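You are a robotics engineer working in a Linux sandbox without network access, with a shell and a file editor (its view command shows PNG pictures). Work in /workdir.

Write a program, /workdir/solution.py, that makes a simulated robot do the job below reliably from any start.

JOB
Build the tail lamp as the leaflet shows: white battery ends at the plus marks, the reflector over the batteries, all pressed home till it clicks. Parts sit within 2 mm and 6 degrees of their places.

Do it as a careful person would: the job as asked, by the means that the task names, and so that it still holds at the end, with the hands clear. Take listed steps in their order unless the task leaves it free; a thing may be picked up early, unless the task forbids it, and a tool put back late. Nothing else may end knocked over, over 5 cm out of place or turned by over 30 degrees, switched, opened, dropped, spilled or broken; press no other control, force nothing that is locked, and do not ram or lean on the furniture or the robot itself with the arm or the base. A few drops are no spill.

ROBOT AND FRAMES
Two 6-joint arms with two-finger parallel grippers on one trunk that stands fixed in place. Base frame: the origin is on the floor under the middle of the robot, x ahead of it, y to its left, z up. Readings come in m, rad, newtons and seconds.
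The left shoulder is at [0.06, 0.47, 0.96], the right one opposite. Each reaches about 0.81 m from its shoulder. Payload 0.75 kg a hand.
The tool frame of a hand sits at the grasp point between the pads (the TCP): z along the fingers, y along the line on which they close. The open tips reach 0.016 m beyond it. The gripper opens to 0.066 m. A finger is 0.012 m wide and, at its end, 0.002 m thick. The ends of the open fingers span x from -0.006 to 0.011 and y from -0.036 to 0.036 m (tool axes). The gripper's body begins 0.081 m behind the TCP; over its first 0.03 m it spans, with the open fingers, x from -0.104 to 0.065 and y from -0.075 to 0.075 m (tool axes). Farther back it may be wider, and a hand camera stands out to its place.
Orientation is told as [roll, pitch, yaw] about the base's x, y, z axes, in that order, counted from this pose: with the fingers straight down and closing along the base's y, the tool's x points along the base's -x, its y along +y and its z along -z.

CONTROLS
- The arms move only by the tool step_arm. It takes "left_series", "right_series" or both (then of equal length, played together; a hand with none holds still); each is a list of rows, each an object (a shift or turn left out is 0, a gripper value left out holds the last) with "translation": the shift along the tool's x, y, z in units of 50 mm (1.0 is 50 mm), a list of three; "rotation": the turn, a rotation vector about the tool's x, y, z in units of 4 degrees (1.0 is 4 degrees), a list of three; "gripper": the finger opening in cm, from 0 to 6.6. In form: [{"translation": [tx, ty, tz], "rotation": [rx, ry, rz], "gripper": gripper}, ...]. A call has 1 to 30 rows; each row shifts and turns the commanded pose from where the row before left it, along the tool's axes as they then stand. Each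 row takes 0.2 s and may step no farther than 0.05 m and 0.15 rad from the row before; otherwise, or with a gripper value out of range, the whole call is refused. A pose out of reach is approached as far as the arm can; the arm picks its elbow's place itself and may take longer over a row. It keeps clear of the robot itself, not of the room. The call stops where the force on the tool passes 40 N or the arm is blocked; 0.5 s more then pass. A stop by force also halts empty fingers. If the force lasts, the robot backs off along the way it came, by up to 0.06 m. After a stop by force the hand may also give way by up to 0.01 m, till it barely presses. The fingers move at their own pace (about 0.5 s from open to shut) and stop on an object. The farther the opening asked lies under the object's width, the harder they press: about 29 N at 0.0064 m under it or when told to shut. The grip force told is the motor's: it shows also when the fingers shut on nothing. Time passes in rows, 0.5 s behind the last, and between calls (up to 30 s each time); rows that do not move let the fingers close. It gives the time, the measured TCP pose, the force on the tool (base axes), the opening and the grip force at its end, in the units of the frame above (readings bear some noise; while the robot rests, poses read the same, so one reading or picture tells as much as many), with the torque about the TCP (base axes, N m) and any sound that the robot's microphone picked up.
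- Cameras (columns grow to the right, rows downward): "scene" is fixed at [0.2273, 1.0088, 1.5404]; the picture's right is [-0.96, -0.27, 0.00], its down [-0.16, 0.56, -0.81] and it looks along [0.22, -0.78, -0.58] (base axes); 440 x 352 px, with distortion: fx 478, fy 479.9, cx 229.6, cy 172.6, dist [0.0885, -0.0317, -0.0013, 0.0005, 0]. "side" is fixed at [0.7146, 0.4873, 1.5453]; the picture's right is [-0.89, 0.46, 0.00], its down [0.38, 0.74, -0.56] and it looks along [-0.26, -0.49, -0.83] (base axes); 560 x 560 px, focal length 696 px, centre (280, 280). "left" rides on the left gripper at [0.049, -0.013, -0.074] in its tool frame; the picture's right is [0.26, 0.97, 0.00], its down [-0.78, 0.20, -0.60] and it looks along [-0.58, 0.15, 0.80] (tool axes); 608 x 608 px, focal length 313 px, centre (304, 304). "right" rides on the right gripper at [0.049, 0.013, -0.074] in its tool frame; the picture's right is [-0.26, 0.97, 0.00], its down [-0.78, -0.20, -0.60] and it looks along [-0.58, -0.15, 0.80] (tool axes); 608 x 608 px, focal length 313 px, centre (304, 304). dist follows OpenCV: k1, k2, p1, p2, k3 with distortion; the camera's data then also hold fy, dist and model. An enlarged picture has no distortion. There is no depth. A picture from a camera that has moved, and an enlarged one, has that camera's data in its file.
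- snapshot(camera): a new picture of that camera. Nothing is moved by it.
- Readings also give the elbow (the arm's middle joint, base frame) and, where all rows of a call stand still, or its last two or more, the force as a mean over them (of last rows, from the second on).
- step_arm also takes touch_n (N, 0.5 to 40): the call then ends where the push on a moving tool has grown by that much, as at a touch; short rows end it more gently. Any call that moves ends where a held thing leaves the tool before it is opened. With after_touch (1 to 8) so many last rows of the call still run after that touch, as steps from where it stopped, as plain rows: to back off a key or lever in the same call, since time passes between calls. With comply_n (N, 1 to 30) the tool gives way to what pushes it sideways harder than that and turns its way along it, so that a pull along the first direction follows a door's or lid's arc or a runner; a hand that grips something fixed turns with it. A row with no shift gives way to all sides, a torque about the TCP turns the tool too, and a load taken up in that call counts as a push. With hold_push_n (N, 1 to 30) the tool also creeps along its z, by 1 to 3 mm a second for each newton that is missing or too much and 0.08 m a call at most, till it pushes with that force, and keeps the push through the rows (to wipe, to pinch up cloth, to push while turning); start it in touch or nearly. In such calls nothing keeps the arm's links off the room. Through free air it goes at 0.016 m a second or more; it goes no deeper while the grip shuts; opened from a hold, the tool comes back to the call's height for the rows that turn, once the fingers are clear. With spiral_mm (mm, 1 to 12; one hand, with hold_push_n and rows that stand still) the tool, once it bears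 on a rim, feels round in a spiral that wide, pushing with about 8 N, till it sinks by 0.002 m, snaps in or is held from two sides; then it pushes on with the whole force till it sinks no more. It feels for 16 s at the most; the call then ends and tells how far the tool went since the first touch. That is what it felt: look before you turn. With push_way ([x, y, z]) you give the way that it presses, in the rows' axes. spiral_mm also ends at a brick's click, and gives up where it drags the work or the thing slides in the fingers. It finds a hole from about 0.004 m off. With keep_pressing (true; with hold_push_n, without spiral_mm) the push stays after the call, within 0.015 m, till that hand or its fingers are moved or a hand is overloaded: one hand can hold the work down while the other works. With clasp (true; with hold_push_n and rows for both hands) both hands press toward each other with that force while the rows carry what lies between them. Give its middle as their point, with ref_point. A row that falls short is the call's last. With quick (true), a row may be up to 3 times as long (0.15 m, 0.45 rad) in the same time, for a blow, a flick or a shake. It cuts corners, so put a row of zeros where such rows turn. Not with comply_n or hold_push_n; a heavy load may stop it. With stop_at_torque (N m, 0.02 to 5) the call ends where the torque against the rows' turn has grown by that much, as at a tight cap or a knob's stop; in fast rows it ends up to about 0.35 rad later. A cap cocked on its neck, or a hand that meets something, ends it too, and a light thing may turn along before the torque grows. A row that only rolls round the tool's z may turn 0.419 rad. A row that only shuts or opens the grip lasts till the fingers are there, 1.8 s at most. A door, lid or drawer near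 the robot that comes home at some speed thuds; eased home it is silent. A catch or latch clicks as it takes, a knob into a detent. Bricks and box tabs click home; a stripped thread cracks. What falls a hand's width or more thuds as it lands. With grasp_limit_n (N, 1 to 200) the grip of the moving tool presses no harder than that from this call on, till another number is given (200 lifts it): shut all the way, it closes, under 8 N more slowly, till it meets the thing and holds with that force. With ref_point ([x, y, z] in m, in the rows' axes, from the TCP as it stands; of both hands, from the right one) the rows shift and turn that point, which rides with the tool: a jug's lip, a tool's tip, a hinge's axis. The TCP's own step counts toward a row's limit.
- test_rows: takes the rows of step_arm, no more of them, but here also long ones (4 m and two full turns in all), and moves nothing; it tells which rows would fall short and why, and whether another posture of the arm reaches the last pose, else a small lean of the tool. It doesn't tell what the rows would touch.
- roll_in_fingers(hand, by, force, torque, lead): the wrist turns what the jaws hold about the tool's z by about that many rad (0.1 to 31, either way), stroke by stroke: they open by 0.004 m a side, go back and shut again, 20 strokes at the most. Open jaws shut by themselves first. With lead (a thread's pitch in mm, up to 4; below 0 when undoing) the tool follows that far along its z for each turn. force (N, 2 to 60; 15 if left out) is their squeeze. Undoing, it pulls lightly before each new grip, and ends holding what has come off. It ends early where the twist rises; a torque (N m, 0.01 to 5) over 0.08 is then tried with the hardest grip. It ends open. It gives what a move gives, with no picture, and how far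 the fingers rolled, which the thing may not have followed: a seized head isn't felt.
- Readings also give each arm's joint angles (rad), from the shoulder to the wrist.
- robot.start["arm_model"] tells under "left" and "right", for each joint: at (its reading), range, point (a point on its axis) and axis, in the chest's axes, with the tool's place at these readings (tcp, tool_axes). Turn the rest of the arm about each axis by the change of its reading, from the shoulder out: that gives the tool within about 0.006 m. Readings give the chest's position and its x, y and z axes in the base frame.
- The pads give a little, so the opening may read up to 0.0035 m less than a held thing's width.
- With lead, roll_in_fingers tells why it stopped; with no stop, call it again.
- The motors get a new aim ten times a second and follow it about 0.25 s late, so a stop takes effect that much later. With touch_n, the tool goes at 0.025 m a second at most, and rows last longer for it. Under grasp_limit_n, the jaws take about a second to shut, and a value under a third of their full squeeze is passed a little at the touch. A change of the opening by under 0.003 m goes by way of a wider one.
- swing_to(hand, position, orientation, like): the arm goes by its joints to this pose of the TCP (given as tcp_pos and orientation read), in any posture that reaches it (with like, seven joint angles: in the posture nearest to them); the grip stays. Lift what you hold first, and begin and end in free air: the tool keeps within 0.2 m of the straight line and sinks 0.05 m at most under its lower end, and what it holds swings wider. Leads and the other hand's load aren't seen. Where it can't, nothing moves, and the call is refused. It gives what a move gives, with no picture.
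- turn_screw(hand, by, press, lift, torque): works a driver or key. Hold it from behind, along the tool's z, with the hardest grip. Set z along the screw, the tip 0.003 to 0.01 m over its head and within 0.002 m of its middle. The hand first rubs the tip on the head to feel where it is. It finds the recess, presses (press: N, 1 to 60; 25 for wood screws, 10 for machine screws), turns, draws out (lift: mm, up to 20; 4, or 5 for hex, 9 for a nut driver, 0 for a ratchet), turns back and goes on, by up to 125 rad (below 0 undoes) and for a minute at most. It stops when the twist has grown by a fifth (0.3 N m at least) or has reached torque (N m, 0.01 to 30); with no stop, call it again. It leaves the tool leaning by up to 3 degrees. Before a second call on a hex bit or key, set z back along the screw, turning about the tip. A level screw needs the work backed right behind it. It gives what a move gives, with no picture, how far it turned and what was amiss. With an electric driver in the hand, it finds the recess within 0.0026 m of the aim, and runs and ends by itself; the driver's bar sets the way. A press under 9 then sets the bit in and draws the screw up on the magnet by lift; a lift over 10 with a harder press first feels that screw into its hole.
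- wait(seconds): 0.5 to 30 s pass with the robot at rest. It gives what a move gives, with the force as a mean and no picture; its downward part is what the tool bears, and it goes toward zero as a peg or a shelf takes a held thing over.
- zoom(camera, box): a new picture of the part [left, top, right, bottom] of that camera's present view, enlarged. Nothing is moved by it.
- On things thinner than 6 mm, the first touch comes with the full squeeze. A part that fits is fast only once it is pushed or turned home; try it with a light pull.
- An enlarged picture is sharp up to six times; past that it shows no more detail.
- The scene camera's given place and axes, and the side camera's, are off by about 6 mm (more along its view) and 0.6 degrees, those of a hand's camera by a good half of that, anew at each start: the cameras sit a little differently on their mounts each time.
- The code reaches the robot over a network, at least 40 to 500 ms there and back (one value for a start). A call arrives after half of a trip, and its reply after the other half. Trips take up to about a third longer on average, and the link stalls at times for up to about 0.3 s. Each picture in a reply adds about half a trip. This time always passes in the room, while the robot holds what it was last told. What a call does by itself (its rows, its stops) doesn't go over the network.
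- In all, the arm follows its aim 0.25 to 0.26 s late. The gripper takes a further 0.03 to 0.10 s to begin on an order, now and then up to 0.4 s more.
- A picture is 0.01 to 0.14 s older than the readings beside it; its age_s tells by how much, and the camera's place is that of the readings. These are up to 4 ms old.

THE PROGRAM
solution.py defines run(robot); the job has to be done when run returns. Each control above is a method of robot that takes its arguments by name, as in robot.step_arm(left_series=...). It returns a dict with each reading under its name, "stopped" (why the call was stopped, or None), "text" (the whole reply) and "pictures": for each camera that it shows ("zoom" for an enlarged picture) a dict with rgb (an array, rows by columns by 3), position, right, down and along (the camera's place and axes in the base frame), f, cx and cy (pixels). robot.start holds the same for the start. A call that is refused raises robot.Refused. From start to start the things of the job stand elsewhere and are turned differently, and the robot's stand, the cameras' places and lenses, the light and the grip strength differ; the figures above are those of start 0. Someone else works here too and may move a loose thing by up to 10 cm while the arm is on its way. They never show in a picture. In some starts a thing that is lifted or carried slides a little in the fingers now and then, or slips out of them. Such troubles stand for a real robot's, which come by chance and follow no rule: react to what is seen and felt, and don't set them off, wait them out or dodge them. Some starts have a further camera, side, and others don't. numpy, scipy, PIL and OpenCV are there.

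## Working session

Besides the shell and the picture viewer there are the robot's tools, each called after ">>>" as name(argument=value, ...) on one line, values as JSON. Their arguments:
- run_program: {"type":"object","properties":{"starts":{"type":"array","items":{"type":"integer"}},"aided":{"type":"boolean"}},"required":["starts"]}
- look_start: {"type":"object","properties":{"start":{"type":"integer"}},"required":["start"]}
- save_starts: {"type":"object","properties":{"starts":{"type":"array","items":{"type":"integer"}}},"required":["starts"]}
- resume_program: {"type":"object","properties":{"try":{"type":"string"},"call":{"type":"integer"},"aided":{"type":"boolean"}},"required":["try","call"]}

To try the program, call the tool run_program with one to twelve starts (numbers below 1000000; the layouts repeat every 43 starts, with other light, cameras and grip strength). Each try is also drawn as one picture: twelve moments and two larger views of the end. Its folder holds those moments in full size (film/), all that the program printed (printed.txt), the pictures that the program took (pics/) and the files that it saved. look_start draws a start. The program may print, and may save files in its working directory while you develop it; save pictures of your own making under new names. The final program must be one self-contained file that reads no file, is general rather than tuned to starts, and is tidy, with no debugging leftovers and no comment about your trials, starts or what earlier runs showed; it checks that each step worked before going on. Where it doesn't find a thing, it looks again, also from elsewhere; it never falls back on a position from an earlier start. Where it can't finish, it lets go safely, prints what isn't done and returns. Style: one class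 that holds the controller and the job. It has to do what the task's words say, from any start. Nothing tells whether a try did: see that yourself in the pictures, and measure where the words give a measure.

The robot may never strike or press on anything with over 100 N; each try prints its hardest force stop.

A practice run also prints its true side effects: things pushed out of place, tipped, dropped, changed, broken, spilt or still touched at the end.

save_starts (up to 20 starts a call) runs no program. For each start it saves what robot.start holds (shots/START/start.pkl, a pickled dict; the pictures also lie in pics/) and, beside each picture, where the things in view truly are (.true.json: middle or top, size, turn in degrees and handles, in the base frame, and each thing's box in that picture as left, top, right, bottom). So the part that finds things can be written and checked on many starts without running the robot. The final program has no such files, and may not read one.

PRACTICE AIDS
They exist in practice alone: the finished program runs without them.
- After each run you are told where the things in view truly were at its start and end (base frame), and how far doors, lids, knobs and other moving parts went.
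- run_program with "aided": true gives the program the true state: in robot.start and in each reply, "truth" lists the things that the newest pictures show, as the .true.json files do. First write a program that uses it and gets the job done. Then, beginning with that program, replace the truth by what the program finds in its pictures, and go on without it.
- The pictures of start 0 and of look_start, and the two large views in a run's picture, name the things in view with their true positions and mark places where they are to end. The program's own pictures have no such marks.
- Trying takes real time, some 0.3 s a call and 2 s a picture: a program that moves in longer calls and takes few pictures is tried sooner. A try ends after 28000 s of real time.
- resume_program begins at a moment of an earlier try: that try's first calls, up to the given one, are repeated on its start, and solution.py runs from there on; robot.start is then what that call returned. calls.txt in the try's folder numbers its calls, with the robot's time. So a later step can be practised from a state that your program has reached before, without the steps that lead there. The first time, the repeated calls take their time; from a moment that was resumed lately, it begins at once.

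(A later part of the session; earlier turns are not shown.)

```bash
cd /workdir && cat src/job.py
```

```text
from plan import *

# ---------------------------------------------------------------- the controller and the job

STIFFNESS = np.array([43, 265, 227, 10, 37, 10])  # N m per rad
SAG = np.array([0, 12, 6, 3.3, 3.3, 0]) / STIFFNESS  # rad per m of lever
FRICTION = np.array([4, 12, 9, 1, 1, 4]) * 1e-3  # rad that a sliding joint trails its aim
SCATTER = np.array([1.5, 3, 4, 2, 3.5, 3]) * 1e-3  # rad round the place where it comes to rest
RUN_UP = np.array([6, 8, 10, 12, 14, 14]) * 1e-3  # rad that make sure that it breaks loose
SWING, LIFT, NOD = 0, 1, 4  # the shoulder's two joints and the wrist's pitch
CARRY_HEIGHT = 50 * MM
FULL_GRIP, LIGHT_GRIP = 200, 3  # N
ROUND_RING = 64 * MM  # the opening that leaves the seal or the lens loose between the fingers
WORK_AREA = np.array([[0.1, -0.4], [0.74, 0.45]])
# Where the hands look from: the arm, its fingertips' x and y (mm) and its lean (degrees).
LOOKOUTS = [[(0, 300, 170, -4), (0, 370, 170, 4), (0, 440, 170, 12), (1, 300, -90, -4), (1, 370, -90, 4), (1, 440, -90, 12)],
            [(1, 250, -190, -8), (1, 360, -200, 0), (1, 460, -180, 14), (1, 370, -60, 8),
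             (0, 250, 70, -8), (0, 370, 80, 8), (0, 330, 290, 0), (0, 450, 260, 14)]]


def lifted(T, height):
    return pose(z=height) @ T


def apart(a, b):
    return np.linalg.norm(a[:2, 3] - b[:2, 3])


def turn_between(a, b):
    return abs(wrap(yaw_of(a) - yaw_of(b)))


def in_units(tolerance, miss):
    """A miss in units of a tolerance: six sizes, or six allowed deviations as columns."""
    return np.linalg.solve(np.diag(tolerance) if tolerance.ndim == 1 else tolerance, miss)


def gripper_row(opening):
    return {"gripper": float(np.clip(opening * 100, 0, 6.6))}


class LampBuilder:
    def __init__(self, robot):
        self.robot = robot
        start = robot.start
        chest = frame(np.array(start["chest axes"]).T, start["chest position"])
        self.arms = [
            SimpleNamespace(name=name, index=index, chain=chain_of(start["arm_model"][name], chest), errors=np.zeros(18),
                            lag=np.c_[np.zeros(6), SAG, FRICTION], lens=view_of(start["pictures"][name]),
                            lag_doubt=np.array([np.diag([4e-3, 0.3 * s, 0.3 * f + 1e-3]) ** 2 for s, f in zip(SAG, FRICTION)]),
                            held=None, parked=False, eye_fits=[])
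            for index, name in enumerate(("left", "right"))]
        self.parts = [SimpleNamespace(name=name, kind=KINDS[name], pose=None, spot=None, home=None, fallen=False)
                      for name in ["base"] + [s.name for s in STEPS]]
        self.lamp = self.parts[0]
        self.steps = list(STEPS)
        self.table = TABLE_GUESS
        self.sightings, self.boards, self.ground = [], {}, np.zeros((0, 2))
        self.failed_grasps = []
        self.landmark = None
        self.seated = None  # the pose in the lamp of the present step's part, once it is home
        self.note(start)
        for arm in self.arms:
            arm.aim = arm.q.copy()
            arm.eye = arm.given_eye = inv(forward(arm.chain, arm.q)[0]) @ arm.lens.read

    # ------------------------------------------------------------ moving

    def note(self, reply):
        for arm in self.arms:
            turn = Rotation.from_euler("xyz", reply[f"{arm.name}_orientation"]).as_matrix()
            q = np.array(reply[f"{arm.name}_joint angles"])[JOINTS]
            T, moves = forward(arm.chain, q)
            miss = gap(frame(turn @ TOOL_DOWN, reply[f"{arm.name}_tcp_pos"]), T)
            weight = np.array([15, 15, 15, 1, 1, 1]) ** 2
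            arm.q = q + np.linalg.solve(moves.T * weight @ moves + np.eye(6), moves.T * weight @ miss)
            arm.width = reply[f"{arm.name}_width"]
        if self.steps and self.steps[0].clicks and any(sound in str(reply.get("heard")) for sound in ("snap", "click")):
            self.seated = self.steps[0].seat

    def play(self, arm, rows, **options):
        """Run rows on one arm. Returns whether it was neither stopped nor fell short."""
        reply = self.robot.step_arm(**{f"{arm.name}_series": rows}, **options)
        self.note(reply)
        halted = reply["stopped"] or f"{arm.name} hand out of reach" in reply["text"]
        if halted:
            arm.aim = self.aim_for(arm, arm.q)
            arm.lag_doubt[:, 0, 0] += 1e-4
        return not halted

    def check_hold(self, arm):
        part = arm.held
        if part and arm.width < max(part.grasp.width - 5 * MM, 0.5 * MM):
            here, places = self.tool(arm) @ part.grip, [part.home]
            if part is not self.lamp and self.lamp.pose is not None:
                places.append(self.lamp.pose @ self.steps[0].seat @ shift(z=self.steps[0].entry / 2))
            part.pose = next((place for place in places if apart(here, place) < 10 * MM), None)
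            arm.held, part.fallen = None, part is not self.lamp
            raise RuntimeError(f"the {part.name} is not in the fingers")

    def tool(self, arm):
        return true_tool(arm, arm.q)[0]

    def lag_terms(self, arm, q, ways):
        """What a joint's lag behind its aim grows with: a bias, the weight's lever and the way it slides."""
        return np.c_[np.ones(6), forward(arm.chain, q)[1][2], ways]

    def aim_for(self, arm, q, ways=np.zeros(6)):
        return q + (arm.lag * self.lag_terms(arm, q, ways)).sum(1)

    def drive(self, arm, aims, opening=None, speed=25 * MM):
        """Lead the joints' aims through the given angles. Returns whether nothing stopped the arm."""
        path = [arm.aim]
        for aim in aims:
            change = aim - path[-1]
            moves = forward(arm.chain, aim)[1] @ change
            count = max(np.linalg.norm(moves[:3]) / speed, np.linalg.norm(moves[3:]) / 0.1, np.abs(change).max() / 0.1)
            path += list(np.linspace(path[-1], aim, int(count) + 2)[1:])
        poses = [forward(arm.chain, aim)[0] for aim in path + path[-1:]]
        steps = [twist(inv(a) @ b) for a, b in zip(poses, poses[1:])]
        rows = [{"translation": (s[:3] / (50 * MM)).tolist(), "rotation": (s[3:] / (4 * DEG)).tolist()} for s in steps]
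        if opening is not None:
            rows[0].update(gripper_row(opening))
        arm.parked = False
        for first in range(0, len(rows), 30):
            free = self.play(arm, rows[first:first + 30])
            if free:
                arm.aim = path[min(first + 30, len(path) - 1)]
            self.check_hold(arm)
            if not free:
                return False
        return True

    def follow(self, arm, path, opening=None, speed=25 * MM, touching=False):
        """Take the joints along a path and, in free air, learn how far they trail their aims."""
        changes = np.diff([arm.q, *path], axis=0)
        ways = np.sign(changes) * (np.abs(changes) > 1e-3)
        aims = [self.aim_for(arm, q, way) for q, way in zip([arm.q, *path], [ways[0], *ways])]
        arm.lag_doubt[:, 0, 0] += (5e-4 + min(0.01 * np.abs(path[-1] - arm.q).max(), 4e-3)) ** 2
        if not self.drive(arm, aims, opening, speed):
            return False
        terms = self.lag_terms(arm, arm.q, ways[-1])
        for j in np.flatnonzero(ways[-1] * (not touching)):
            spread = arm.lag_doubt[j] @ terms[j]
            gain = spread / (terms[j] @ spread + SCATTER[j] ** 2)
            arm.lag[j] += gain * np.clip(arm.aim[j] - arm.q[j] - arm.lag[j] @ terms[j], -0.02, 0.02)
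            arm.lag_doubt[j] -= np.outer(gain, spread)
        return True

    def miss_of(self, arm, goal, point):
        """How far a point of the tool (its pose in the tool frame) is from its goal, in the goal's axes."""
        T, moves = true_tool(arm, arm.q)
        here, back = T @ point, np.kron(np.eye(2), goal[:3, :3].T)
        moves = moves[:, :6]
        moves[:3] += np.cross(moves[3:].T, here[:3, 3] - T[:3, 3]).T
        return back @ gap(goal, here), back @ moves

    def is_at(self, arm, goal, point, tolerance):
        return np.all(np.abs(in_units(tolerance, self.miss_of(arm, goal, point)[0])) < 1)

    def nudge(self, arm, goal, point, tolerance, joints=None):
        """Correct a small miss with as few joints as will do, since each one that moves adds scatter.

        Where the joints are given, the move may touch something and is slow."""
        miss, moves = self.miss_of(arm, goal, point)
        lifts = (goal[:3, :3] @ moves[:3])[2]
        miss, moves = in_units(tolerance, miss), in_units(tolerance, moves)
        choices = []
        for bits in [sum(1 << j for j in joints)] if joints else range(1, 64):
            used = (bits >> np.arange(6)) & 1
            slope = moves * used
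            change = np.linalg.solve(slope.T @ slope + 30 * np.eye(6), slope.T @ miss)
            choices.append((((miss - slope @ change) ** 2).sum() + 0.03 * ((slope * SCATTER) ** 2).sum() + 0.1 * used.sum(),
                            bits, change))
        change = min(choices)[2]
        change /= max(np.abs(change).max() / 0.08, 1)
        ways = np.sign(np.where(np.abs(lifts) > 0.1, -lifts, change)) * (change != 0)
        run_up = np.where(change * ways > RUN_UP, 0, ways * (np.minimum(change * ways, 0) - RUN_UP))
        path = [arm.q + run_up, arm.q + change]
        return self.follow(arm, path if run_up.any() else path[1:], speed=(3 if joints else 5) * MM, touching=bool(joints))

    def home_in(self, arm, goal, point, tolerance, tries=10, joints=None):
        """Nudge until the readings put a point of the tool at its goal, or the arm has been halted twice."""
        halts = 0
        for _ in range(tries):
            if halts == 2 or self.is_at(arm, goal, point, tolerance):
                break
            halts += not self.nudge(arm, goal, point, tolerance, joints)
        return self.is_at(arm, goal, point, tolerance)

    def bear_down(self, arm, force, point):
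        """Aim so that a point of the tool pushes straight down with a force."""
        here = pose(*(self.tool(arm) @ point)[:3, 3])
        lifts = self.miss_of(arm, here, point)[1][2]
        rest = self.aim_for(arm, arm.q, -np.sign(lifts) * (np.abs(lifts) > 0.1))
        return self.drive(arm, [rest - force * lifts / STIFFNESS], speed=3 * MM)

    def relax(self, arm):
        self.drive(arm, [self.aim_for(arm, arm.q)], speed=6 * MM)

    def grip(self, arm, opening, force=FULL_GRIP):
        self.play(arm, [gripper_row(opening)] + [{}] * (2 if force == FULL_GRIP else 5), grasp_limit_n=force)

    def joints(self, arm, goal):
        q = read_joints(arm, goal)
        if q is None:
            raise RuntimeError(f"a pose is out of the {arm.name} arm's reach")
        return q

    def glide(self, arm, goal, opening=None, speed=8 * MM, touching=False):
        """Move the tool along a short, nearly straight way."""
        q = self.joints(arm, goal)
        if np.abs(q - arm.q).max() > 1:
            return self.travel(arm, goal, opening)
        return self.follow(arm, [q], opening, speed, touching)

    def raised(self, arm, q, height):
        """Joint angles with the tool higher up: straight above if that is in reach, else by the shoulder alone."""
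        T, moves = true_tool(arm, q)
        above = read_joints(arm, lifted(T, height))
        return above if above is not None and np.abs(above - q).max() < 1 else q + np.eye(6)[LIFT] * height / moves[2, LIFT]

    def rise(self, arm, height):
        self.follow(arm, [self.raised(arm, arm.q, height)], speed=6 * MM, touching=True)

    def travel(self, arm, goal, opening=None):
        """Move the tool to a pose by a way that stays above the things on the table."""
        points = hand_points(arm.width)
        if arm.held:
            points = np.vstack([points, carry(arm.held.grip, corners(arm.held.kind))])

        def high(q):
            x, _, z = carry(true_tool(arm, q)[0], points).T
            front, _, top = arm.chain.trunk
            lack = (np.where(x < front + 15 * MM, top + 10 * MM, self.table + CARRY_HEIGHT) - z).max()
            return self.raised(arm, q, lack) if lack > 0 else q

        end = self.joints(arm, goal)
        for _ in range(2):
            first, last = high(arm.q), high(end)
            way = [high(q) for q in np.linspace(first, last, int(np.abs(last - first).max() / 0.15) + 2)] + [end]
            way = [q for q, before in zip(way, [arm.q] + way) if np.abs(q - before).max() > 5e-3]
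            if self.follow(arm, way or [end], opening) or self.is_at(arm, goal, np.eye(4), doubt(10, 10, 4, 4)):
                return True
            self.rise(arm, 20 * MM)
        raise RuntimeError(f"the {arm.name} arm was halted on its way")

    def park(self, arm):
        if not arm.parked:
            self.travel(arm, pinch(250, 400 * (1 - 2 * arm.index), 950, np.pi))
            arm.parked = True

    def make_room(self, arm):
        self.park(self.arms[1 - arm.index])

    # ------------------------------------------------------------ seeing

    def picture(self, arm, points=None):
        """A new view of a hand's camera, enlarged round the given points (camera frame)."""
        if points is not None:
            lens = arm.lens
            pixels = np.clip(project(lens, points), 0, lens.size)
            low, high = pixels.min(0), pixels.max(0)
            side = int(np.clip((high - low).max() + 30, 110, lens.size.min()))
            left, top = np.clip((low + high - side) / 2, 0, lens.size - side).astype(int).tolist()
            if side < 0.85 * lens.size.min():
                box = [left, top, left + side, top + side]
                return view_of(self.robot.zoom(camera=arm.name, box=box)["pictures"]["zoom"])
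        return view_of(self.robot.snapshot(camera=arm.name)["pictures"][arm.name])

    def find_fingertips(self, arm, view):
        """Measure where the hand's camera truly sits from the open fingers that it shows."""
        fingers = moved(shape([fingers_shape(arm.width).edges], []), inv(arm.given_eye))
        arm.eye_fits.append(best_fit(view, fingers, np.eye(4), np.array([2.5, 2.5, 4.5, 5, 5, 5]) * MM, tries=14))
        arm.eye = arm.given_eye @ inv(max(arm.eye_fits, key=merit).T)

    def camera(self, arm):
        return self.tool(arm) @ arm.eye

    def covers(self, arm, with_held=True):
        """The solids of the fingers and of what they hold, in the camera's frame."""
        solids = moved(fingers_shape(arm.width), inv(arm.eye)).solids
        if arm.held and with_held:
            solids += moved(arm.held.kind.form, inv(arm.eye) @ arm.held.grip).solids
        return solids

    def levels(self, part):
        """The heights over the table at which a part may lie flat."""
        return [level * MM for level in ([BOARDS[part.name][0]] if part.name in BOARDS else []) + [-part.kind.foot]]

    def record(self, arm, q, part, fit):
        """Keep a sighting of a resting part, in place of any from the same posture."""
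        if part.spot is None:
            T = true_tool(arm, q)[0] @ arm.eye @ fit.T
            level = min(self.levels(part), key=lambda height: abs(T[2, 3] - self.table - height))
< truncated lines 296-706 >
...a depth under that.

        The shoulder alone lowers it, along an arc from which it can't stray."""
        part, lamp = arm.held, self.lamp
        arc = self.miss_of(arm, lamp.pose @ seat, part.grip)[1][:, LIFT]
        arc /= arc[2]

        def goal():
            return lamp.pose @ seat @ shift(*arc[:2] * 3.5, step.entry + hover)

        edges = np.r_[[0.75 if step.ring else 0.45] * 2, 0.7 * step.play]
        turns = np.minimum(edges / np.r_[part.kind.half[::-1], part.kind.half.max()], 1.2 * DEG)
        within = np.diag(np.r_[step.play * MM, step.play * MM, 0, turns])
        within[:, 2] = arc * 2.2 * MM
        self.glide(arm, lifted(goal(), MM) @ inv(part.grip), speed=4 * MM)
        for _ in range(5):
            self.home_in(arm, goal(), part.grip, within)
            self.compare(arm)
            if self.is_at(arm, goal(), part.grip, 1.3 * within):
                break
        turn = (step.entry - depth - self.off_seat(arm, step)[2]) * MM / true_tool(arm, arm.q)[1][2, LIFT]
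        self.follow(arm, [arm.q + turn * np.eye(6)[LIFT]], speed=1.5 * MM, touching=True)

    def press_till_click(self, arm, point):
        for force in (6, 12, 19):
            if self.seated is None:
                self.bear_down(arm, force, point)

    def fit_inside(self, arm, step):
        """Lower the held part into its seat and press it home. Later tries aim off along the line of sight."""
        part = arm.held
        sightline = unit((inv(part.grip) @ arm.eye)[:2, 3])
        for off in (0, 0, 1.5, -1.5, 0, 3, -3):
            self.approach(arm, step)
            seat = step.seat @ shift(*off * step.play * sightline)
            self.lower(arm, step, seat, 3.5, 4)
            if 3 < self.off_seat(arm, step)[2] < step.entry - 1.5:
                self.follow(arm, [self.joints(arm, self.lamp.pose @ seat @ inv(part.grip))], speed=1.5 * MM, touching=True)
            self.compare(arm, far=True)
            x, y, height = self.off_seat(arm, step)
            if height < max(step.entry - 1.8, 3) and max(abs(x), abs(y)) < 1.8:
                if step.clicks:
                    self.press_till_click(arm, part.grip)
                else:
                    self.bear_down(arm, 10, part.grip)
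                self.relax(arm)
                if not step.clicks and self.seat_seen(arm, part, step, step.entry - 1.2) is not None:
                    break
            if self.seated is not None:
                break
            self.rise(arm, (step.entry + 12 - min(height, step.entry)) * MM)
        else:
            raise RuntimeError(f"the {part.name} didn't go home")
        if part.name == "circuit board":
            self.leave_well(arm)
        else:
            self.let_go(arm, 6 * MM)
        if not step.clicks:
            self.seated = self.seat_seen(arm, part, step, 3.5)

    def shove(self, arm, *shifts):
        """Take the fingertips through shifts (mm) along the lamp's axes, by the two joints that hardly change their height."""
        here = frame(self.lamp.pose[:3, :3], carry(self.tool(arm), TIP))
        joints = np.eye(6)[:, [SWING, NOD]]
        slope = self.miss_of(arm, here, pose(*TIP))[1][:2] @ joints
        self.follow(arm, [arm.q + joints @ np.linalg.solve(slope, way) * MM for way in shifts], speed=3 * MM, touching=True)

    def beside_ring(self, arm, part, step):
        """Bring the open fingertips to the height of a ring on the lamp. Returns the shift (mm) to their place on it."""
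        height, play = step.ring.reach
        goal = self.lamp.pose @ shift(part.grasp.point[0, 3] / MM, 0, height)
        self.home_in(arm, goal, pose(*TIP), doubt(100, play, 1e5, 1e5), 4, [LIFT])
        return self.miss_of(arm, goal, pose(*TIP))[0][:2] / MM

    def fit_round(self, arm, step):
        """Lay the held ring on the lamp's wall, a little toward one end, and let it fall round the wall.

        Swept sideways between the open fingers, it drops at that end. Moved along, it drops at the other."""
        part, lie = arm.held, None
        self.approach(arm, step)
        back, front = (self.best_push(arm, part, step, end)[0] for end in (-1, 1))
        self.lower(arm, step, step.seat @ shift(1.8 if front + 1.5 < back else -2.5), 5, 1.5)
        self.release(arm, ROUND_RING)
        for side in (1, -1, 1, -1, 1):
            if not (lie and lie.hooked):
                middle = self.beside_ring(arm, part, step)
                self.shove(arm, *(middle + [0, side * y] for y in (9, -9, -3)))
                lie = self.lie_of(arm, part, step)
            if lie.low_end and not self.push_ring(arm, part, step, lie.low_end):
                self.draw_ring(arm, part, step, -lie.low_end * np.clip(abs(lie.along) + 5, 7, 11))
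            lie = self.finish_ring(arm, part, step)
            if self.seated is not None:
                break
        self.lift_off(arm)

    def best_push(self, arm, part, step, end):
        """The cost and the pose of the best way to push one end of a ring without turning the hand round."""
        pushes = [g for g in step.ring.pushes if g.point[0, 3] * end > 0 and turn_between(g.tool, part.grasp.tool) < 1]
        costs = pushing_costs([arm], pushes, self.lamp.pose[None], self.obstacles(self.lamp))[:, 0]
        return costs.min(), pushes[costs.argmin()]

    def push_ring(self, arm, part, step, end):
        """Push the ring's low end home with the fingers' edges. Returns False if they can't come down there."""
        lamp, (cost, push) = self.lamp, self.best_push(arm, part, step, end)
        if not np.isfinite(cost):
            return False
        start, point = lamp.pose @ push.point, inv(push.tool) @ push.point
        self.rise(arm, 30 * MM)
        self.travel(arm, lifted(start, 12 * MM) @ inv(point), 30 * MM)
        self.glide(arm, start @ inv(point), speed=4 * MM, touching=True)
        self.home_in(arm, start, point, doubt(4, 1.8, 4, 4), 3)
        path = [self.joints(arm, start @ shift(-end * x, 0, z) @ inv(point)) for x, z in ((18, 1.2), (8, 3))]
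        self.follow(arm, path, speed=2.5 * MM, touching=True)
        lamp.pose, lamp.spot = lamp.pose @ shift(-end * 4), None
        part.pose = lamp.pose @ step.seat
        return True

    def draw_ring(self, arm, part, step, way):
        """Pinch the ring lightly and draw it some way (mm) along the lamp."""
        self.beside_ring(arm, part, step)
        self.grip(arm, 0, LIGHT_GRIP)
        before = self.tool(arm)
        self.shove(arm, [way, 0])
        part.pose = self.tool(arm) @ inv(before) @ part.pose
        self.lamp.pose = self.lamp.pose @ shift(way / 2)
        self.grip(arm, ROUND_RING)

    def finish_ring(self, arm, part, step):
        """Look from above whether the seal is home. Else come down beside the ring, press a level lens home,
        and return how the ring lay."""
        def beside(more):
            return self.lamp.pose @ shift(z=step.ring.reach[0] + more - part.grasp.point[2, 3] / MM) @ part.grasp.tool

        self.rise(arm, 22 * MM)
        self.travel(arm, beside(30 if step.clicks else 45), WIDE_OPEN)
        if not step.clicks:
            self.seated = self.seat_seen(arm, part, step, 3.5)
            if self.seated is not None:
                return None
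        lie = self.lie_of(arm, part, step)
        self.glide(arm, beside(16))
        self.home_in(arm, beside(16), np.eye(4), doubt(2, 3, 2, 2), 3)
        self.glide(arm, beside(0), speed=4 * MM, touching=True)
        if step.clicks:
            lie = self.lie_of(arm, part, step)
            if lie.level:
                self.beside_ring(arm, part, step)
                self.grip(arm, 0)
                self.press_till_click(arm, inv(self.tool(arm)) @ part.pose)
                self.release(arm, ROUND_RING)
        return lie

    def fit_in(self, arm, step):
        self.travel(arm, self.lamp.pose @ step.seat @ shift(z=step.entry + 14) @ inv(arm.held.grip))
        (self.fit_round if step.ring else self.fit_inside)(arm, step)
        if self.seated is None:
            raise RuntimeError(f"the {step.name} is not down in its place")

    def locate(self, arm, part, step):
        """Measure the lamp and a part at or near its seat. Returns the view and what hides the part, if both show."""
        lamp, camera, covers, form = self.lamp, self.camera(arm), self.covers(arm, False), part.kind.form
        guess, wide = inv(camera) @ lamp.pose, 2 if step.ring else 1
        view = self.picture(arm, carry(guess, corners(lamp.kind, 10)))
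        body = best_fit(view, lamp.kind.form, guess, doubt(2.5 + wide, 1.5, 0.8, 2),
                        covers + moved(form, guess @ step.seat).solids, 8 * wide)
        covers, seat = covers + moved(lamp.kind.form, body.T).solids, body.T @ step.seat
        fit = max((best_fit(view, form, seat @ shift(z=z), doubt(wide, 1.5, 1 + wide, 1), covers, 4 * wide)
                   for z in np.linspace(0, step.entry, 3)), key=merit)
        if fit.score < part.kind.sharpness or body.score < 0.28:
            return None
        lamp.pose, lamp.spot, part.pose, part.spot, part.grip = camera @ body.T, None, camera @ fit.T, None, arm.eye @ fit.T
        return view, covers

    def locate_lens(self, arm, lens):
        """Measure the lens on the lamp and, by the mirror block under it, the lamp. Returns whether the lens shows."""
        lamp, camera, covers = self.lamp, self.camera(arm), self.covers(arm)
        guess = inv(camera) @ lens.pose
        view = self.picture(arm, carry(guess, corners(lens.kind, 12)))
        fit = best_fit(view, lens.kind.form, guess, doubt(5, 2.5, 3, 2.5), covers, 14)
        if fit.score < 0.3:
            return False
        lie = inv(lamp.pose) @ camera @ fit.T
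        guess = inv(camera) @ lamp.pose @ pose(*lie[:2, 3], 0, yaw_of(lie))
        body = best_fit(view, self.landmark, guess, doubt(3, 0.3, 0.1, 1), covers + moved(lens.kind.form, fit.T).solids[1:], 10)
        lamp.pose, lamp.spot, lens.pose = camera @ (body.T if body.score > 0.2 else guess), None, camera @ fit.T
        return True

    def lie_of(self, arm, part, step):
        """Look how a loose ring lies on the lamp: its shift along it (mm), which end is down, and whether that is
        round the wall or the whole ring is level."""
        if not (self.locate_lens(arm, part) if part.name == "lens" else self.locate(arm, part, step)):
            part.pose, part.fallen = None, True
            raise RuntimeError(f"the {part.name} can't be made out on the lamp")
        x, y, height, roll, pitch, _ = twist(inv(self.lamp.pose @ step.seat) @ part.pose)
        end = np.sign(pitch) * (abs(pitch) > step.ring.slant)
        return SimpleNamespace(along=x / MM, low_end=end, hooked=end and abs(y) < 1.3 * MM and abs(roll) < 1.5 * DEG,
                               level=not end and height < (step.entry - 1.2) * MM)

    def seat_seen(self, arm, part, step, height):
        """A part's pose in the lamp, if it is seen in its place with no corner above a height (mm); else None."""
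        seen = self.locate(arm, part, step)
        if not seen:
            return None
        (view, covers), body = seen, inv(self.camera(arm)) @ self.lamp.pose
        off = np.abs(carry(inv(self.lamp.pose @ step.seat) @ part.pose, corners(part.kind)) - corners(part.kind)).max(0)
        if np.any(off > np.array([2.5, 2.5, height]) * MM) or (part.name == "seal" and not shows_seal(view, body, covers)):
            return None
        return inv(body) @ best_fit(view, part.kind.form, body @ step.seat, doubt(0.7, 0.15, 0.2, 1.2), covers).T

    # ------------------------------------------------------------ the job

    def advance(self):
        """Make one move: fit the next part, or bring it or the lamp to a better place first."""
        self.survey()
        move, step = self.next_move(), self.steps[0]
        far = self.parts[1] if move else max(self.parts[:2], key=self.remoteness)
        pull = self.best_pull(far) if not move or self.remoteness(far) > 2 else None
        if pull:
            if self.look_at(pull[0], far, pull[1].tool):
                self.draw_nearer(pull[0], far, *pull[1:])
            return
        if not move:
            raise LookupError(f"there is no way to bring the {step.name} and the lamp together")
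        part, arm, held, taken, target = move
        if turn_between(taken, part.pose) > np.pi / 2:
            part.pose, part.spot = taken, None
        self.failed_grasps.append((arm, held))
        if (target is not None or self.look_at(arm, self.lamp, step.seat @ held.tool)) and self.look_at(arm, part, held.tool):
            if part is not self.lamp and not step.clicks and apart(part.pose, self.lamp.pose @ step.seat) < 5 * MM:
                self.seated = self.seat_seen(arm, part, step, 3.5)
                if self.seated is not None:
                    return
            self.pick(arm, part, held)
            if target is None:
                self.fit_in(arm, step)
            else:
                self.put_down(arm, target)
        self.failed_grasps.pop()

    def free_hand(self, arm):
        """Put back what a hand holds, unless it has clicked home, and lift the hand off."""
        if arm.held and self.seated is None:
            self.attempt(self.put_down, arm, arm.held.home)
        if arm.held:
            self.let_go(arm, 10 * MM)
        elif not arm.parked:
            self.relax(arm)
            self.grip(arm, max(arm.width + 8 * MM, 30 * MM))
            self.rise(arm, 30 * MM)

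    def attempt(self, action, *arguments):
        """Do something that may go wrong. Returns whether it went well."""
        try:
            action(*arguments)
            return True
        except (RuntimeError, ValueError, self.robot.Refused) as trouble:
            print(f"Trouble: {trouble}.")
            return False

    def do_step(self):
        """Work on the next step till it is done."""
        part, troubles = self.parts[1], 0
        self.failed_grasps, self.seated = [], None
        for _ in range(18):
            if not self.attempt(self.advance):
                troubles += 1
                for arm in self.arms:
                    self.attempt(self.free_hand, arm)
            if self.seated is not None or troubles > 9:
                break
        if self.seated is None:
            raise LookupError(f"the {part.name} could not be fitted")
        self.lamp.kind = with_part(self.lamp.kind, part.name, self.seated)
        if part.name == "mirror block":
            self.landmark = moved(part.kind.form, self.seated)
        del self.steps[0], self.parts[1]

    def build(self):
        try:
            while self.steps:
                self.do_step()
        except LookupError as trouble:
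            print(f"Giving up: {trouble}.")
        for arm in self.arms:
            self.attempt(self.park, arm)
        print(f"Not done: {', '.join(step.name for step in self.steps)}." if self.steps else "The lamp is built.")


def run(robot):
    LampBuilder(robot).build()
```

```bash
cd /workdir && cat t7.py && sed -n 290,520p src/job.py
```

```text
from sv import *
from job import *
from lay import things
import time
def world(n,rng=None):
    s=pickle.load(open(f'shots/{n}/start.pkl','rb')); b=LampBuilder(SimpleNamespace(start=s))
    th=[t for t in things(n) if t['name'] in NAMES]
    for p in b.parts:
        t=next(t for t in th if NAMES[t['name']]==p.name); th.remove(t)
        p.pose=pose(*t['centre'][:2],.757 if p.name=='battery' else t['foot_top_z'][0],t['yaw']*DEG); p.spot=SimpleNamespace(height=p.pose[2,3]-.74); b.map_round(p)
    near,left=b.ground[:,0].min(),b.ground[:,1].max(); b.ground=np.vstack([b.ground,[near,left+.14],[near+.178,left+.14]])
    return b
if __name__=='__main__':
  for n in map(int,sys.argv[1:]):
    try: b=world(n)
    except StopIteration: print(n,'incomplete'); continue
    t0=time.time(); out=[]
    for k in range(20):
        if not b.steps: break
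        move=b.next_move(); far=b.parts[1] if move else max(b.parts[:2],key=b.remoteness)
        pull=b.best_pull(far) if not move or b.remoteness(far)>2 else None
        if pull:
            out.append(f"PULL {far.name[:4]}:{pull[0].name[0]}{np.degrees(np.arcsin(-pull[1].tool[2,0])):.0f}({inverse(pull[0].chain,far.pose@pull[1].tool)[2]:.2f}){(pull[2]-far.pose)[:2,3]*1000}"); far.pose=pull[2]; continue
        if not move: out.append('NO WAY'); break
        part,arm,g,taken,target=move
        lean=np.degrees(np.arcsin(-g.tool[2,0])); q1=inverse(arm.chain,taken@g.tool)[2]
        dest=target if target is not None else b.lamp.pose@b.steps[0].seat; q2=inverse(arm.chain,dest@g.tool)[2]
        out.append(f"{part.name[:4]}:{arm.name[0]}{lean:.0f}({q1:.2f},{q2:.2f})"+(f">[{dest[0,3]:.2f},{dest[1,3]:.2f},{yaw_of(dest)/DEG:.0f}]" if target is not None else '')+('!' if not g.fits else ''))
        if target is None: b.steps.pop(0); b.parts.remove(part)
        else: part.pose=target
    print(n,f'{(time.time()-t0)/k:.1f}s',' '.join(out),flush=True)

    def record(self, arm, q, part, fit):
        """Keep a sighting of a resting part, in place of any from the same posture."""
        if part.spot is None:
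            T = true_tool(arm, q)[0] @ arm.eye @ fit.T
            level = min(self.levels(part), key=lambda height: abs(T[2, 3] - self.table - height))
            slack = doubt(1000, 0.7, 0.3, 90) * [1, 1, 1, 20 if part.name == "battery" else 1, 1, 1]
            part.spot = SimpleNamespace(pose=T, height=level, slack=slack * (30 if part.fallen else 1))
        self.sightings = [s for s in self.sightings
                          if s.spot is not part.spot or s.arm is not arm or np.abs(s.q - q).max() > 0.03]
        self.sightings.append(SimpleNamespace(arm=arm, q=q, spot=part.spot, T=fit.T, weight=fit.weight))

    def calibrate(self):
        self.table = adjust(self.arms, self.sightings, self.table)
        for part in self.parts:
            if part.spot and part.pose is not None:
                part.pose = part.spot.pose

    def fit_askew(self, view, part, fit, covers):
        """A better fit, if there is one, for a part that has fallen and may lean on something."""
        spread = doubt(3, 5, 10, 5) * [1, 1, 1, 0.02 if part.name == "battery" else 1, 1, 1]
        return max(fit, best_fit(view, part.kind.form, fit.T, spread, covers, 24), key=merit) if part.fallen else fit

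    def fit_either_end(self, view, part, guess, spread, covers, tries):
        ends = [guess, guess @ pose(yaw=np.pi)] if part.name in ("base", "lens") else [guess]
        return max((best_fit(view, part.kind.form, end, spread, covers, tries) for end in ends), key=merit)

    def sight(self, arm, part, far):
        """Find a resting part near its known pose, from afar or close by. Returns whether it is there."""
        camera, covers, part_kind = self.camera(arm), self.covers(arm), part.kind
        guess = inv(camera) @ part.pose
        view = self.picture(arm, carry(guess, corners(part_kind, 16 if far else 5)))
        fits = [best_fit(view, part_kind.form, guess, doubt(4, 2.5, 1.2, 2.5) if far else doubt(1.5, 1, 0.7, 1), covers, 4)]
        if far or fits[0].score < part_kind.sharpness + 0.05:
            middle = part.pose[:2, 3]
            for _, place in likely_places(view, camera, clear_of(view, covers), part_kind, part.pose[2, 3],
                                          middle - 25 * MM, middle + 25 * MM, 1):
                if (part_kind.turnable or part.name in ("base", "lens")) and turn_between(place, part.pose) > np.pi / 2:
                    place = place @ pose(yaw=np.pi)
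                fits.append(best_fit(view, part_kind.form, inv(camera) @ place, doubt(3.5, 3, 1.5, 6), covers, 6))
        fit = self.fit_askew(view, part, max(fits, key=merit), covers)
        if fit.score < part_kind.sharpness or fit.count < 40:
            return False
        if apart(camera @ fit.T, part.pose) > (12 if far else 4) * MM or turn_between(camera @ fit.T, part.pose) > 5 * DEG:
            part.spot = None
        self.record(arm, arm.q, part, fit)
        self.calibrate()
        part.pose = self.camera(arm) @ fit.T
        return True

    def candidates(self, arm, view, part, lenient):
        """Things in a view that have a part's colours and, enlarged, its edges."""
        camera, covers, found = self.camera(arm), self.covers(arm), []
        clear = clear_of(view, covers)
        for level in self.levels(part)[:2 if lenient else 1]:
            for likeness, place in likely_places(view, camera, clear, part.kind, self.table + level, *WORK_AREA, 3):
                taken = any(other.pose is not None and apart(other.pose, place) < 12 * MM
                            for other in self.parts if other.name in (part.name, "lens"))
                if likeness < part.kind.likeness - 0.1 * lenient or taken or self.is_seated(part, place):
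                    continue
                guess = inv(camera) @ place
                close = self.picture(arm, carry(guess, corners(part.kind, 8)))
                fit = self.fit_askew(close, part, self.fit_either_end(close, part, guess, doubt(6, 10, 4, 6), covers, 5), covers)
                if fit.score > part.kind.sharpness and fit.count > 60:
                    found.append(SimpleNamespace(arm=arm, q=arm.q, fit=fit, pose=camera @ fit.T, level=level,
                                                 worth=fit.score + likeness))
        return found

    def is_seated(self, part, place):
        """Whether a place is that of a like part that already sits in the lamp."""
        return self.lamp.pose is not None and any(apart(self.lamp.pose @ s.seat, place) < 9 * MM and s.name == part.name
                                                  for s in STEPS[:len(STEPS) - len(self.steps)])

    def survey(self):
        """Look over the table for every part whose place is unknown, from other lookouts too if need be."""
        for attempt, lookouts in enumerate(LOOKOUTS * 2):
            missing = [part for part in self.parts if part.pose is None]
            if not missing:
                return
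            found, looks = {part.name: [] for part in missing}, []
            for index, x, y, lean in lookouts:
                arm, lookout = self.arms[index], pinch(x, y, 1040 - 40 * (attempt // 2), np.pi, lean * DEG)
                if read_joints(arm, lookout) is None:
                    continue
                self.make_room(arm)
                self.travel(arm, lookout, WIDE_OPEN)
                view = self.picture(arm)
                if len(arm.eye_fits) < 3:
                    self.find_fingertips(arm, view)
                looks.append((view, arm, arm.q, self.covers(arm)))
                for name, part in {part.name: part for part in missing}.items():
                    found[name] += self.candidates(arm, view, part, lenient=attempt > 0 or len(self.ground) > 0)
            for part in missing:
                self.identify(part, found[part.name])
            self.calibrate()
            for part in missing:
                self.map_round(part)
            if len(missing) == len(STEPS) + 1 and len(self.ground):
                self.widen_ground([(view, true_tool(arm, q)[0] @ arm.eye, covers) for view, arm, q, covers in looks])
        missing = [part.name for part in self.parts if part.pose is None]
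        if missing:
            raise LookupError(f"not found: {', '.join(missing)}")

    def identify(self, part, found):
        """Take the best of the candidates for a part, with those that show the same thing."""
        def same(a, b):
            turn = turn_between(a.pose, b.pose)
            turn = min(turn, np.pi - turn) if part.kind.turnable else turn
            return apart(a.pose, b.pose) < (20 if a.arm is b.arm else 60) * MM and turn < 15 * DEG

        if not found:
            return
        best = max(found, key=lambda a: a.worth + 0.04 * min(sum(same(a, b) for b in found), 3))
        part.pose, part.spot = best.pose, None
        alike = [best] + [other for other in found if same(best, other) and other is not best]
        found[:] = [other for other in found if not same(best, other)]
        for other in alike:
            if turn_between(other.pose, best.pose) > np.pi / 2:
                flip = np.kron(np.eye(2), np.diag([-1, -1, 1]))
                other.fit.T, other.fit.weight = other.fit.T @ pose(yaw=np.pi), flip @ other.fit.weight @ flip
            self.record(other.arm, other.q, part, other.fit)
        if not len(self.ground):
            part.spot.height = best.level

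    def map_round(self, part):
        """Note the board under a part, and that there is table under both and toward the robot."""
        if part.pose is None:
            return
        things = [(part.pose, part.kind.half)]
        if part.name in ("battery", "circuit board") and part.spot.height > 12 * MM:
            _, middle, half = BOARDS[part.name]
            things.append((pose(*part.pose[:3, 3], yaw_of(part.pose)) @ shift(*middle), np.array(half, float)))
            self.boards[part.name] = (*things[-1], self.table + 10 * MM)
        for T, half in things:
            self.ground = np.vstack([self.ground, carry(T, np.c_[outline(*half), np.zeros(4)] * MM)[:, :2]])
        near, right, left = self.ground[:, 0].min(), self.ground[:, 1].min(), self.ground[:, 1].max()
        self.ground = np.vstack([self.ground, [near, right], [near, left]])

    def widen_ground(self, looks):
        """Extend the known ground to the left as far as the views show bare table."""
        near, left = self.ground[:, 0].min(), self.ground[:, 1].max()
        xs, ys = near + np.arange(5, 215, 4) * MM, left + np.arange(20, 180, 4) * MM
        clean = bare_table(looks, np.stack(np.meshgrid(xs, ys, [self.table]), -1)[:, :, 0]).all(1)
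        end = ys[np.argmin(np.r_[clean[:-1], False])] - 35 * MM
        if end > left:
            self.ground = np.vstack([self.ground, [near, end], [xs[-1] - 35 * MM, end]])

    def measure_held(self, arm, view=None):
        """Measure how the held part lies in the fingers. A slide counts only if the part is as plain as at first."""
        part, covers = arm.held, self.covers(arm, False)
        guess = inv(arm.eye) @ part.grip
        view = view or self.picture(arm, carry(guess, corners(part.kind, 5)))
        first = part.plainness is None
        plain = part.kind.sharpness + 0.08 if first else 0.85 * part.plainness
        fit = best_fit(view, part.kind.form, guess, doubt(1.5, 1.2, 2, 1) if first else doubt(0.25, 0.25, 0.4, 0.2), covers, 1 + 4 * first)
        if fit.score < plain:
            across = np.abs(part.grasp.tool[:3, 1])
            slid = best_fit(view, part.kind.form, guess, np.r_[(4 - 3 * across) * MM, (1.5 + 7 * across) * DEG], covers, 16)
            if slid.score > (fit.score if first else max(plain, 1.25 * fit.score)):
                fit = slid
        if fit.score < 0.75 * part.kind.sharpness:
            raise RuntimeError(f"the {part.name} can't be made out in the fingers")
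        if first:
            part.plainness = fit.score
        if first or fit.score > plain:
            part.grip = arm.eye @ fit.T

    def compare(self, arm, far=False):
        """Measure the held part and the lamp in one picture. Through the lens, the mirror block marks the lamp."""
        part, lamp, camera = arm.held, self.lamp, self.camera(arm)
        guess = inv(camera) @ lamp.pose
        view = self.picture(arm, np.vstack([carry(inv(arm.eye) @ part.grip, corners(part.kind)),
                                            carry(guess, corners(lamp.kind))]))
        red_on_red = part.name == "reflector" and (inv(lamp.pose) @ self.tool(arm) @ part.grip)[2, 3] < (lamp.kind.top + 7) * MM
        if not red_on_red:
            self.measure_held(arm, view)
        spread = doubt(2.5, 1.2, 0.6, 1.2) if far else doubt(1.2, 0.6, 0.3, 0.6)
        if part.name == "lens":
            covers = self.covers(arm, False) + moved(part.kind.form, inv(arm.eye) @ part.grip).solids[1:]
            for spread, tries, good in ((spread * [1, 1, 0.3, 0.3, 0.3, 0.3], 3, 0.2), (doubt(6, 0.4, 0.2, 2), 24, 0.27)):
                fit = best_fit(view, self.landmark, guess, spread, covers, tries)
                if fit.score > good and fit.count > 60:
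                    lamp.pose, lamp.spot = camera @ fit.T, None
                    break
            return
        fit = best_fit(view, lamp.kind.form, guess, spread, self.covers(arm), 3)
        if fit.score < 0.33:
            fit = max(fit, best_fit(view, lamp.kind.form, guess, doubt(6, 1.2, 0.6, 4), self.covers(arm), 24), key=merit)
        if fit.score < 0.25 or fit.count < 30:
            lamp.pose = lamp.spot = None
            raise RuntimeError("the lamp is not where it was")
        lamp.pose, lamp.spot = camera @ fit.T, None

    # ------------------------------------------------------------ planning

    def obstacles(self, part):
        others = [(other.pose, other.kind.half, other.pose[2, 3] + other.kind.top * MM)
                  for other in self.parts if other is not part]
        return others + list(self.boards.values())

    def handling(self, part):
        """The places where a part lies or may be put, and for each arm and grasp the cost of holding it there."""
        obstacles, grasps = self.obstacles(part), GRASPS[part.name]
        own = [part.pose, part.pose @ pose(yaw=np.pi)] if part.kind.turnable else [part.pose]
        places = np.concatenate([own, free_places(part.name, self.ground, obstacles, self.table)])
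        costs = holding_costs(self.arms, grasps, places)
        below = [thing for thing in obstacles if clearance(part.pose[:3, 3], [thing]) > 0]
        below += [(np.eye(4), np.full(2, np.inf), self.table - 4 * MM)] * part.fallen
        costs[:, :len(own)] += np.tile([[crowding(g, place, below) for place in own] for g in grasps], (2, 1))
        for row, (arm, g) in enumerate((arm, g) for arm in self.arms for g in grasps):
            costs[row] += 0.5 * sum(a is arm and b is g for a, b in self.failed_grasps)
            if part is self.lamp and not g.fits and len(self.steps) < len(STEPS) - 2:
                costs[row] = np.inf
        return places, costs, len(own)

    def choice(self, part, row):
        grasps = GRASPS[part.name]
        return self.arms[row // len(grasps)], grasps[row % len(grasps)]

    def fetching(self, part):
        """For each arm and grasp, the cost of getting a part so into the hand, and the first move toward that."""
        places, costs, own = self.handling(part)
        start = costs[:, :own].argmin(1)
        direct = costs[:, :own].min(1)
        firsts = [(row, places[start[row]], None) for row in range(len(costs))]
        if len(places) == own:
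            return direct, firsts
        carried = direct[:, None] + costs[:, own:] + MOVE_COSTS[part.name]
        carrier = carried.argmin(0)
        if part.name == "lens" and self.is_on_lamp(part, 25 * MM):
            direct = np.full(len(direct), np.inf)  # it hides the lamp, so it goes by way of the table
```

```bash
cd /workdir && sed -n 520,712p src/job.py
```

```text
            direct = np.full(len(direct), np.inf)  # it hides the lamp, so it goes by way of the table
        relayed = carried.min(0) + costs[:, own:]
        for row, stop in enumerate(relayed.argmin(1)):
            if relayed[row, stop] < direct[row]:
                firsts[row] = (carrier[stop], places[start[carrier[stop]]], places[own + stop])
        return np.minimum(direct, relayed.min(1)), firsts

    def next_move(self):
        """The first move of the cheapest way through the steps that are left: the part, the arm, the grasp,
        the part's pose as it is to be taken, and the place to put it (None for its seat)."""
        places, carrying, _ = self.handling(self.lamp)
        value = np.zeros(len(places))
        for step, part in zip(self.steps[::-1], self.parts[:0:-1]):
            fetch, firsts = self.fetching(part)
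            grasps = GRASPS[part.name]
            fitting = holding_costs(self.arms, grasps, places @ step.seat, step.care) + fetch[:, None]
            fitting[~np.tile([g.fits for g in grasps], 2)] = np.inf
            if step.ring:
                fitting[:, 0] += np.tile([crowding(g, places[0] @ step.seat, self.boards.values()) for g in grasps], 2)
                pushing = pushing_costs(self.arms, step.ring.pushes, places, self.obstacles(self.lamp))
                fitting += np.repeat(np.minimum(pushing.reshape(4, -1, len(places)).min(1) / 2, 2.5), len(grasps) // 2, 0)
            value = value + np.minimum(fitting.min(0), 200 if step is not self.steps[0] else np.inf)
            row, taken, target = firsts[fitting[:, 0].argmin()]
            move = (part, *self.choice(part, row), taken, target)
            for _ in range(0 if self.is_on_lamp(part, 15 * MM) and step is self.steps[0] else 2):
                onward = carrying + value
                moving = carrying + onward.min(1)[:, None] + MOVE_COSTS["base"]
                if moving[:, 0].min() < value[0]:
                    row = moving[:, 0].argmin()
                    move = (self.lamp, *self.choice(self.lamp, row), places[0], places[onward[row].argmin()])
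                value = np.minimum(value, moving.min(0))
        return move if np.isfinite(value[0]) else None

    def remoteness(self, part):
        return holding_costs(self.arms, GRASPS[part.name], part.pose[None]).min()

    def best_pull(self, part):
        """The arm, the closed fingers' pose on a part and the place to slide it to, where a grasp reaches it better."""
        obstacles = self.obstacles(part)
        pulls = [grasp(0, part.kind.top, yaw, lean, 0) for yaw in range(0, 360, 30) for lean in (0, 16, 28, 38, 46)]
        ways = np.array([(r * np.cos(a), r * np.sin(a), 0) for r in (30, 45, 60, 80, 100) for a in np.arange(24) * 15 * DEG]) * MM
        ends, halfway = (np.array([pose(*share * way) @ part.pose for way in ways]) for share in (1, 0.5))
        free = has_room(part.name, ends, self.ground, obstacles, (6, 12)) & has_room(part.name, halfway, self.ground, obstacles, (2, 2))
        costs = holding_costs(self.arms, pulls, np.concatenate([[part.pose], ends]))
        remote = holding_costs(self.arms, GRASPS[part.name], ends).min(0)
        costs = (costs[:, :1] + costs[:, 1:] + np.tile([crowding(g, part.pose, obstacles) for g in pulls], 2)[:, None]
                 + 3 * remote + 10 * np.linalg.norm(ways, axis=1))
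        costs[:, ~free | (remote > self.remoteness(part) - 0.3)] = np.inf
        row, column = np.unravel_index(costs.argmin(), costs.shape)
        if not np.isfinite(costs[row, column]):
            return None
        return self.arms[row // len(pulls)], pulls[row % len(pulls)], ends[column]

    # ------------------------------------------------------------ handling

    def look_at(self, arm, part, tool_in_part):
        """Look at a part from above a pose of the tool. Returns whether it lay where it was thought to."""
        expected = part.pose
        lack = part.kind.top * MM + 45 * MM - carry(tool_in_part, TIP)[2]
        self.make_room(arm)
        for more in (0, 50 * MM):
            self.travel(arm, lifted(expected @ tool_in_part, lack + more), WIDE_OPEN)
            if self.sight(arm, part, far=True):
                return apart(part.pose, expected) < 20 * MM and turn_between(part.pose, expected) < 12 * DEG
        part.pose = part.spot = None
        raise RuntimeError(f"the {part.name} is not where it was")

    def touch_down(self, arm, goal, point, depth):
        """Lower a point of the tool past a goal, by some depth at most, till something bears it there."""
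        for below in np.arange(2.5 * MM, depth, 3 * MM):
            self.glide(arm, lifted(goal, -below) @ inv(point), speed=3 * MM, touching=True)
            if 2 * MM - below < (self.tool(arm) @ point - goal)[2, 3] < 1.5 * MM:
                return

    def reach_round(self, arm, part, held):
        """Lower the open fingers beside a part, but not as far as the base under it. Returns whether they got there."""
        goal, point = part.pose @ held.point, inv(held.tool) @ held.point
        if self.is_on_lamp(part):
            goal = lifted(goal, max((self.lamp.pose - part.pose)[2, 3] + 6.2 * MM - held.low, 0))
        elif part.spot.height + held.low < 2 * MM and part.pose[2, 2] > np.cos(4.5 * DEG):
            self.touch_down(arm, lifted(goal, -held.low), point, 9 * MM)
            self.relax(arm)
            return self.is_at(arm, lifted(goal, -held.low), point, doubt(5, 2.5, 4, 4))
        self.glide(arm, lifted(goal, 0.5 * MM) @ inv(point), speed=4 * MM, touching=True)
        short = (self.tool(arm) @ point - goal)[2, 3]
        if short > 3.5 * MM:
            self.glide(arm, lifted(goal, -min(short - 2 * MM, 5 * MM)) @ inv(point), speed=4 * MM, touching=True)
        return (self.is_at(arm, goal, point, doubt(5, 4.5, 4, 4))
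                and self.home_in(arm, goal, point, doubt(2.8, DEPTH_PLAY.get(part.name, 1) + part.fallen, 2.5, 2.5), 8))

    def pick(self, arm, part, held):
        """Take a part up with a grasp and measure it in the fingers."""
        point = inv(held.tool) @ held.point
        hover = part.kind.top * MM - held.point[2, 3] + 7 * MM

        def above(height):
            return lifted(part.pose @ held.point, height)

        self.glide(arm, above(hover) @ inv(point))
        self.home_in(arm, above(hover), point, doubt(2, 3, 1.5, 1.5))
        if not self.sight(arm, part, far=False):
            raise RuntimeError(f"the {part.name} can't be made out from close by")
        if held.width + 14 * MM < WIDE_OPEN:
            self.grip(arm, held.width + 14 * MM)
        self.home_in(arm, above(hover), point, doubt(1, 3, 1.2, 1))
        if not self.reach_round(arm, part, held):
            raise RuntimeError(f"the fingers didn't get round the {part.name}")
        slid = twist(held.tool @ inv(self.tool(arm)) @ part.pose)
        across = np.abs(held.tool[:3, 1]) > 0.7
        part.grip = inv(held.tool) @ untwist(slid * np.r_[~across, across])
        self.grip(arm, 0)
        if abs(arm.width - held.width + MM) > 3 * MM or arm.width < 0.5 * MM:
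            part.spot = None
            raise RuntimeError(f"the fingers didn't close on the {part.name}")
        arm.held, part.home, part.grasp, part.spot, part.plainness = part, part.pose, held, None, None
        self.rise(arm, 25 * MM)
        self.measure_held(arm)

    def draw_nearer(self, arm, part, pull, end):
        """Slide a part over the table with the closed fingertips pressed on its top."""
        way, point = end[:3, 3] - part.pose[:3, 3], inv(pull.tool) @ pull.point
        start = part.pose @ pull.point
        self.glide(arm, lifted(start, 8 * MM) @ inv(point), 0)
        self.home_in(arm, lifted(start, 8 * MM), point, doubt(1.5, 3, 3, 3), 4)
        self.touch_down(arm, start, point, 17 * MM)
        start = lifted(start, (self.tool(arm) @ point - start)[2, 3] - 12 * MM)
        path = [self.joints(arm, pose(*share * way) @ start @ inv(point)) for share in np.linspace(0, 1, 5)]
        self.follow(arm, path, speed=6 * MM, touching=True)
        part.pose, part.spot = pose(*way) @ part.pose, None
        self.relax(arm)
        self.rise(arm, 25 * MM)
        self.look_at(arm, part, pull.tool)

    def is_on_lamp(self, part, margin=0.0):
        return part is not self.lamp and clearance(part.pose[:3, 3], [(self.lamp.pose, self.lamp.kind.half, 0)]) < margin

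    def release(self, arm, opening):
        self.relax(arm)
        if arm.held:
            arm.held.pose, arm.held = self.tool(arm) @ arm.held.grip, None
        self.grip(arm, opening)

    def lift_off(self, arm):
        self.rise(arm, 22 * MM)
        self.follow(arm, [self.raised(arm, arm.q, 25 * MM)], WIDE_OPEN)

    def let_go(self, arm, room):
        """Open the fingers by some room and lift them off."""
        self.release(arm, arm.held.grasp.width + room)
        self.lift_off(arm)

    def leave_well(self, arm):
        """Draw the fingers out of the narrow gaps round the circuit board. If the lamp comes along, set it down again."""
        part, lamp_kind = arm.held, with_part(self.lamp.kind, arm.held.name, self.seated)
        for room in (0.9, 0.3, 1.6, 0.6, 0):
            self.release(arm, part.grasp.width + room * MM)
            low = arm.q
            self.rise(arm, 18 * MM)
            guess = inv(self.camera(arm)) @ self.lamp.pose
            view = self.picture(arm, carry(guess, corners(lamp_kind, 8)))
            if best_fit(view, lamp_kind.form, guess, doubt(3, 1.5, 0.8, 2), self.covers(arm), 8).score > lamp_kind.sharpness:
                break
            self.follow(arm, [low], speed=3 * MM, touching=True)
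        self.lift_off(arm)

    def put_down(self, arm, place):
        part = arm.held
        self.travel(arm, lifted(place, 14 * MM) @ inv(part.grip))
        self.measure_held(arm)
        self.home_in(arm, lifted(place, 7 * MM), part.grip, doubt(1.5, 2.5, 1.5, 2), 6)
        self.touch_down(arm, place, part.grip, 9 * MM)
        self.let_go(arm, 10 * MM)
        part.pose = pose(*part.pose[:2, 3], place[2, 3], yaw_of(part.pose))
        if not self.sight(arm, part, far=True):
            part.pose = None

    def approach(self, arm, step):
        """Measure the held part against the lamp and bring it over its seat, at a safe height."""
        self.compare(arm, far=True)
        self.home_in(arm, self.lamp.pose @ step.seat @ shift(z=step.entry + 14), arm.held.grip, doubt(2.5, 14, 2, 2), 4)

    def off_seat(self, arm, step):
        """The held part's shift (mm) from its seat."""
        return -self.miss_of(arm, self.lamp.pose @ step.seat, arm.held.grip)[0][:3] / MM

    def lower(self, arm, step, seat, hover, depth):
        """Line the held part up at a height (mm) over what guides it, and lower it to a depth under that.

        The shoulder alone lowers it, along an arc from which it can't stray."""
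        part, lamp = arm.held, self.lamp
        arc = self.miss_of(arm, lamp.pose @ seat, part.grip)[1][:, LIFT]
        arc /= arc[2]
```

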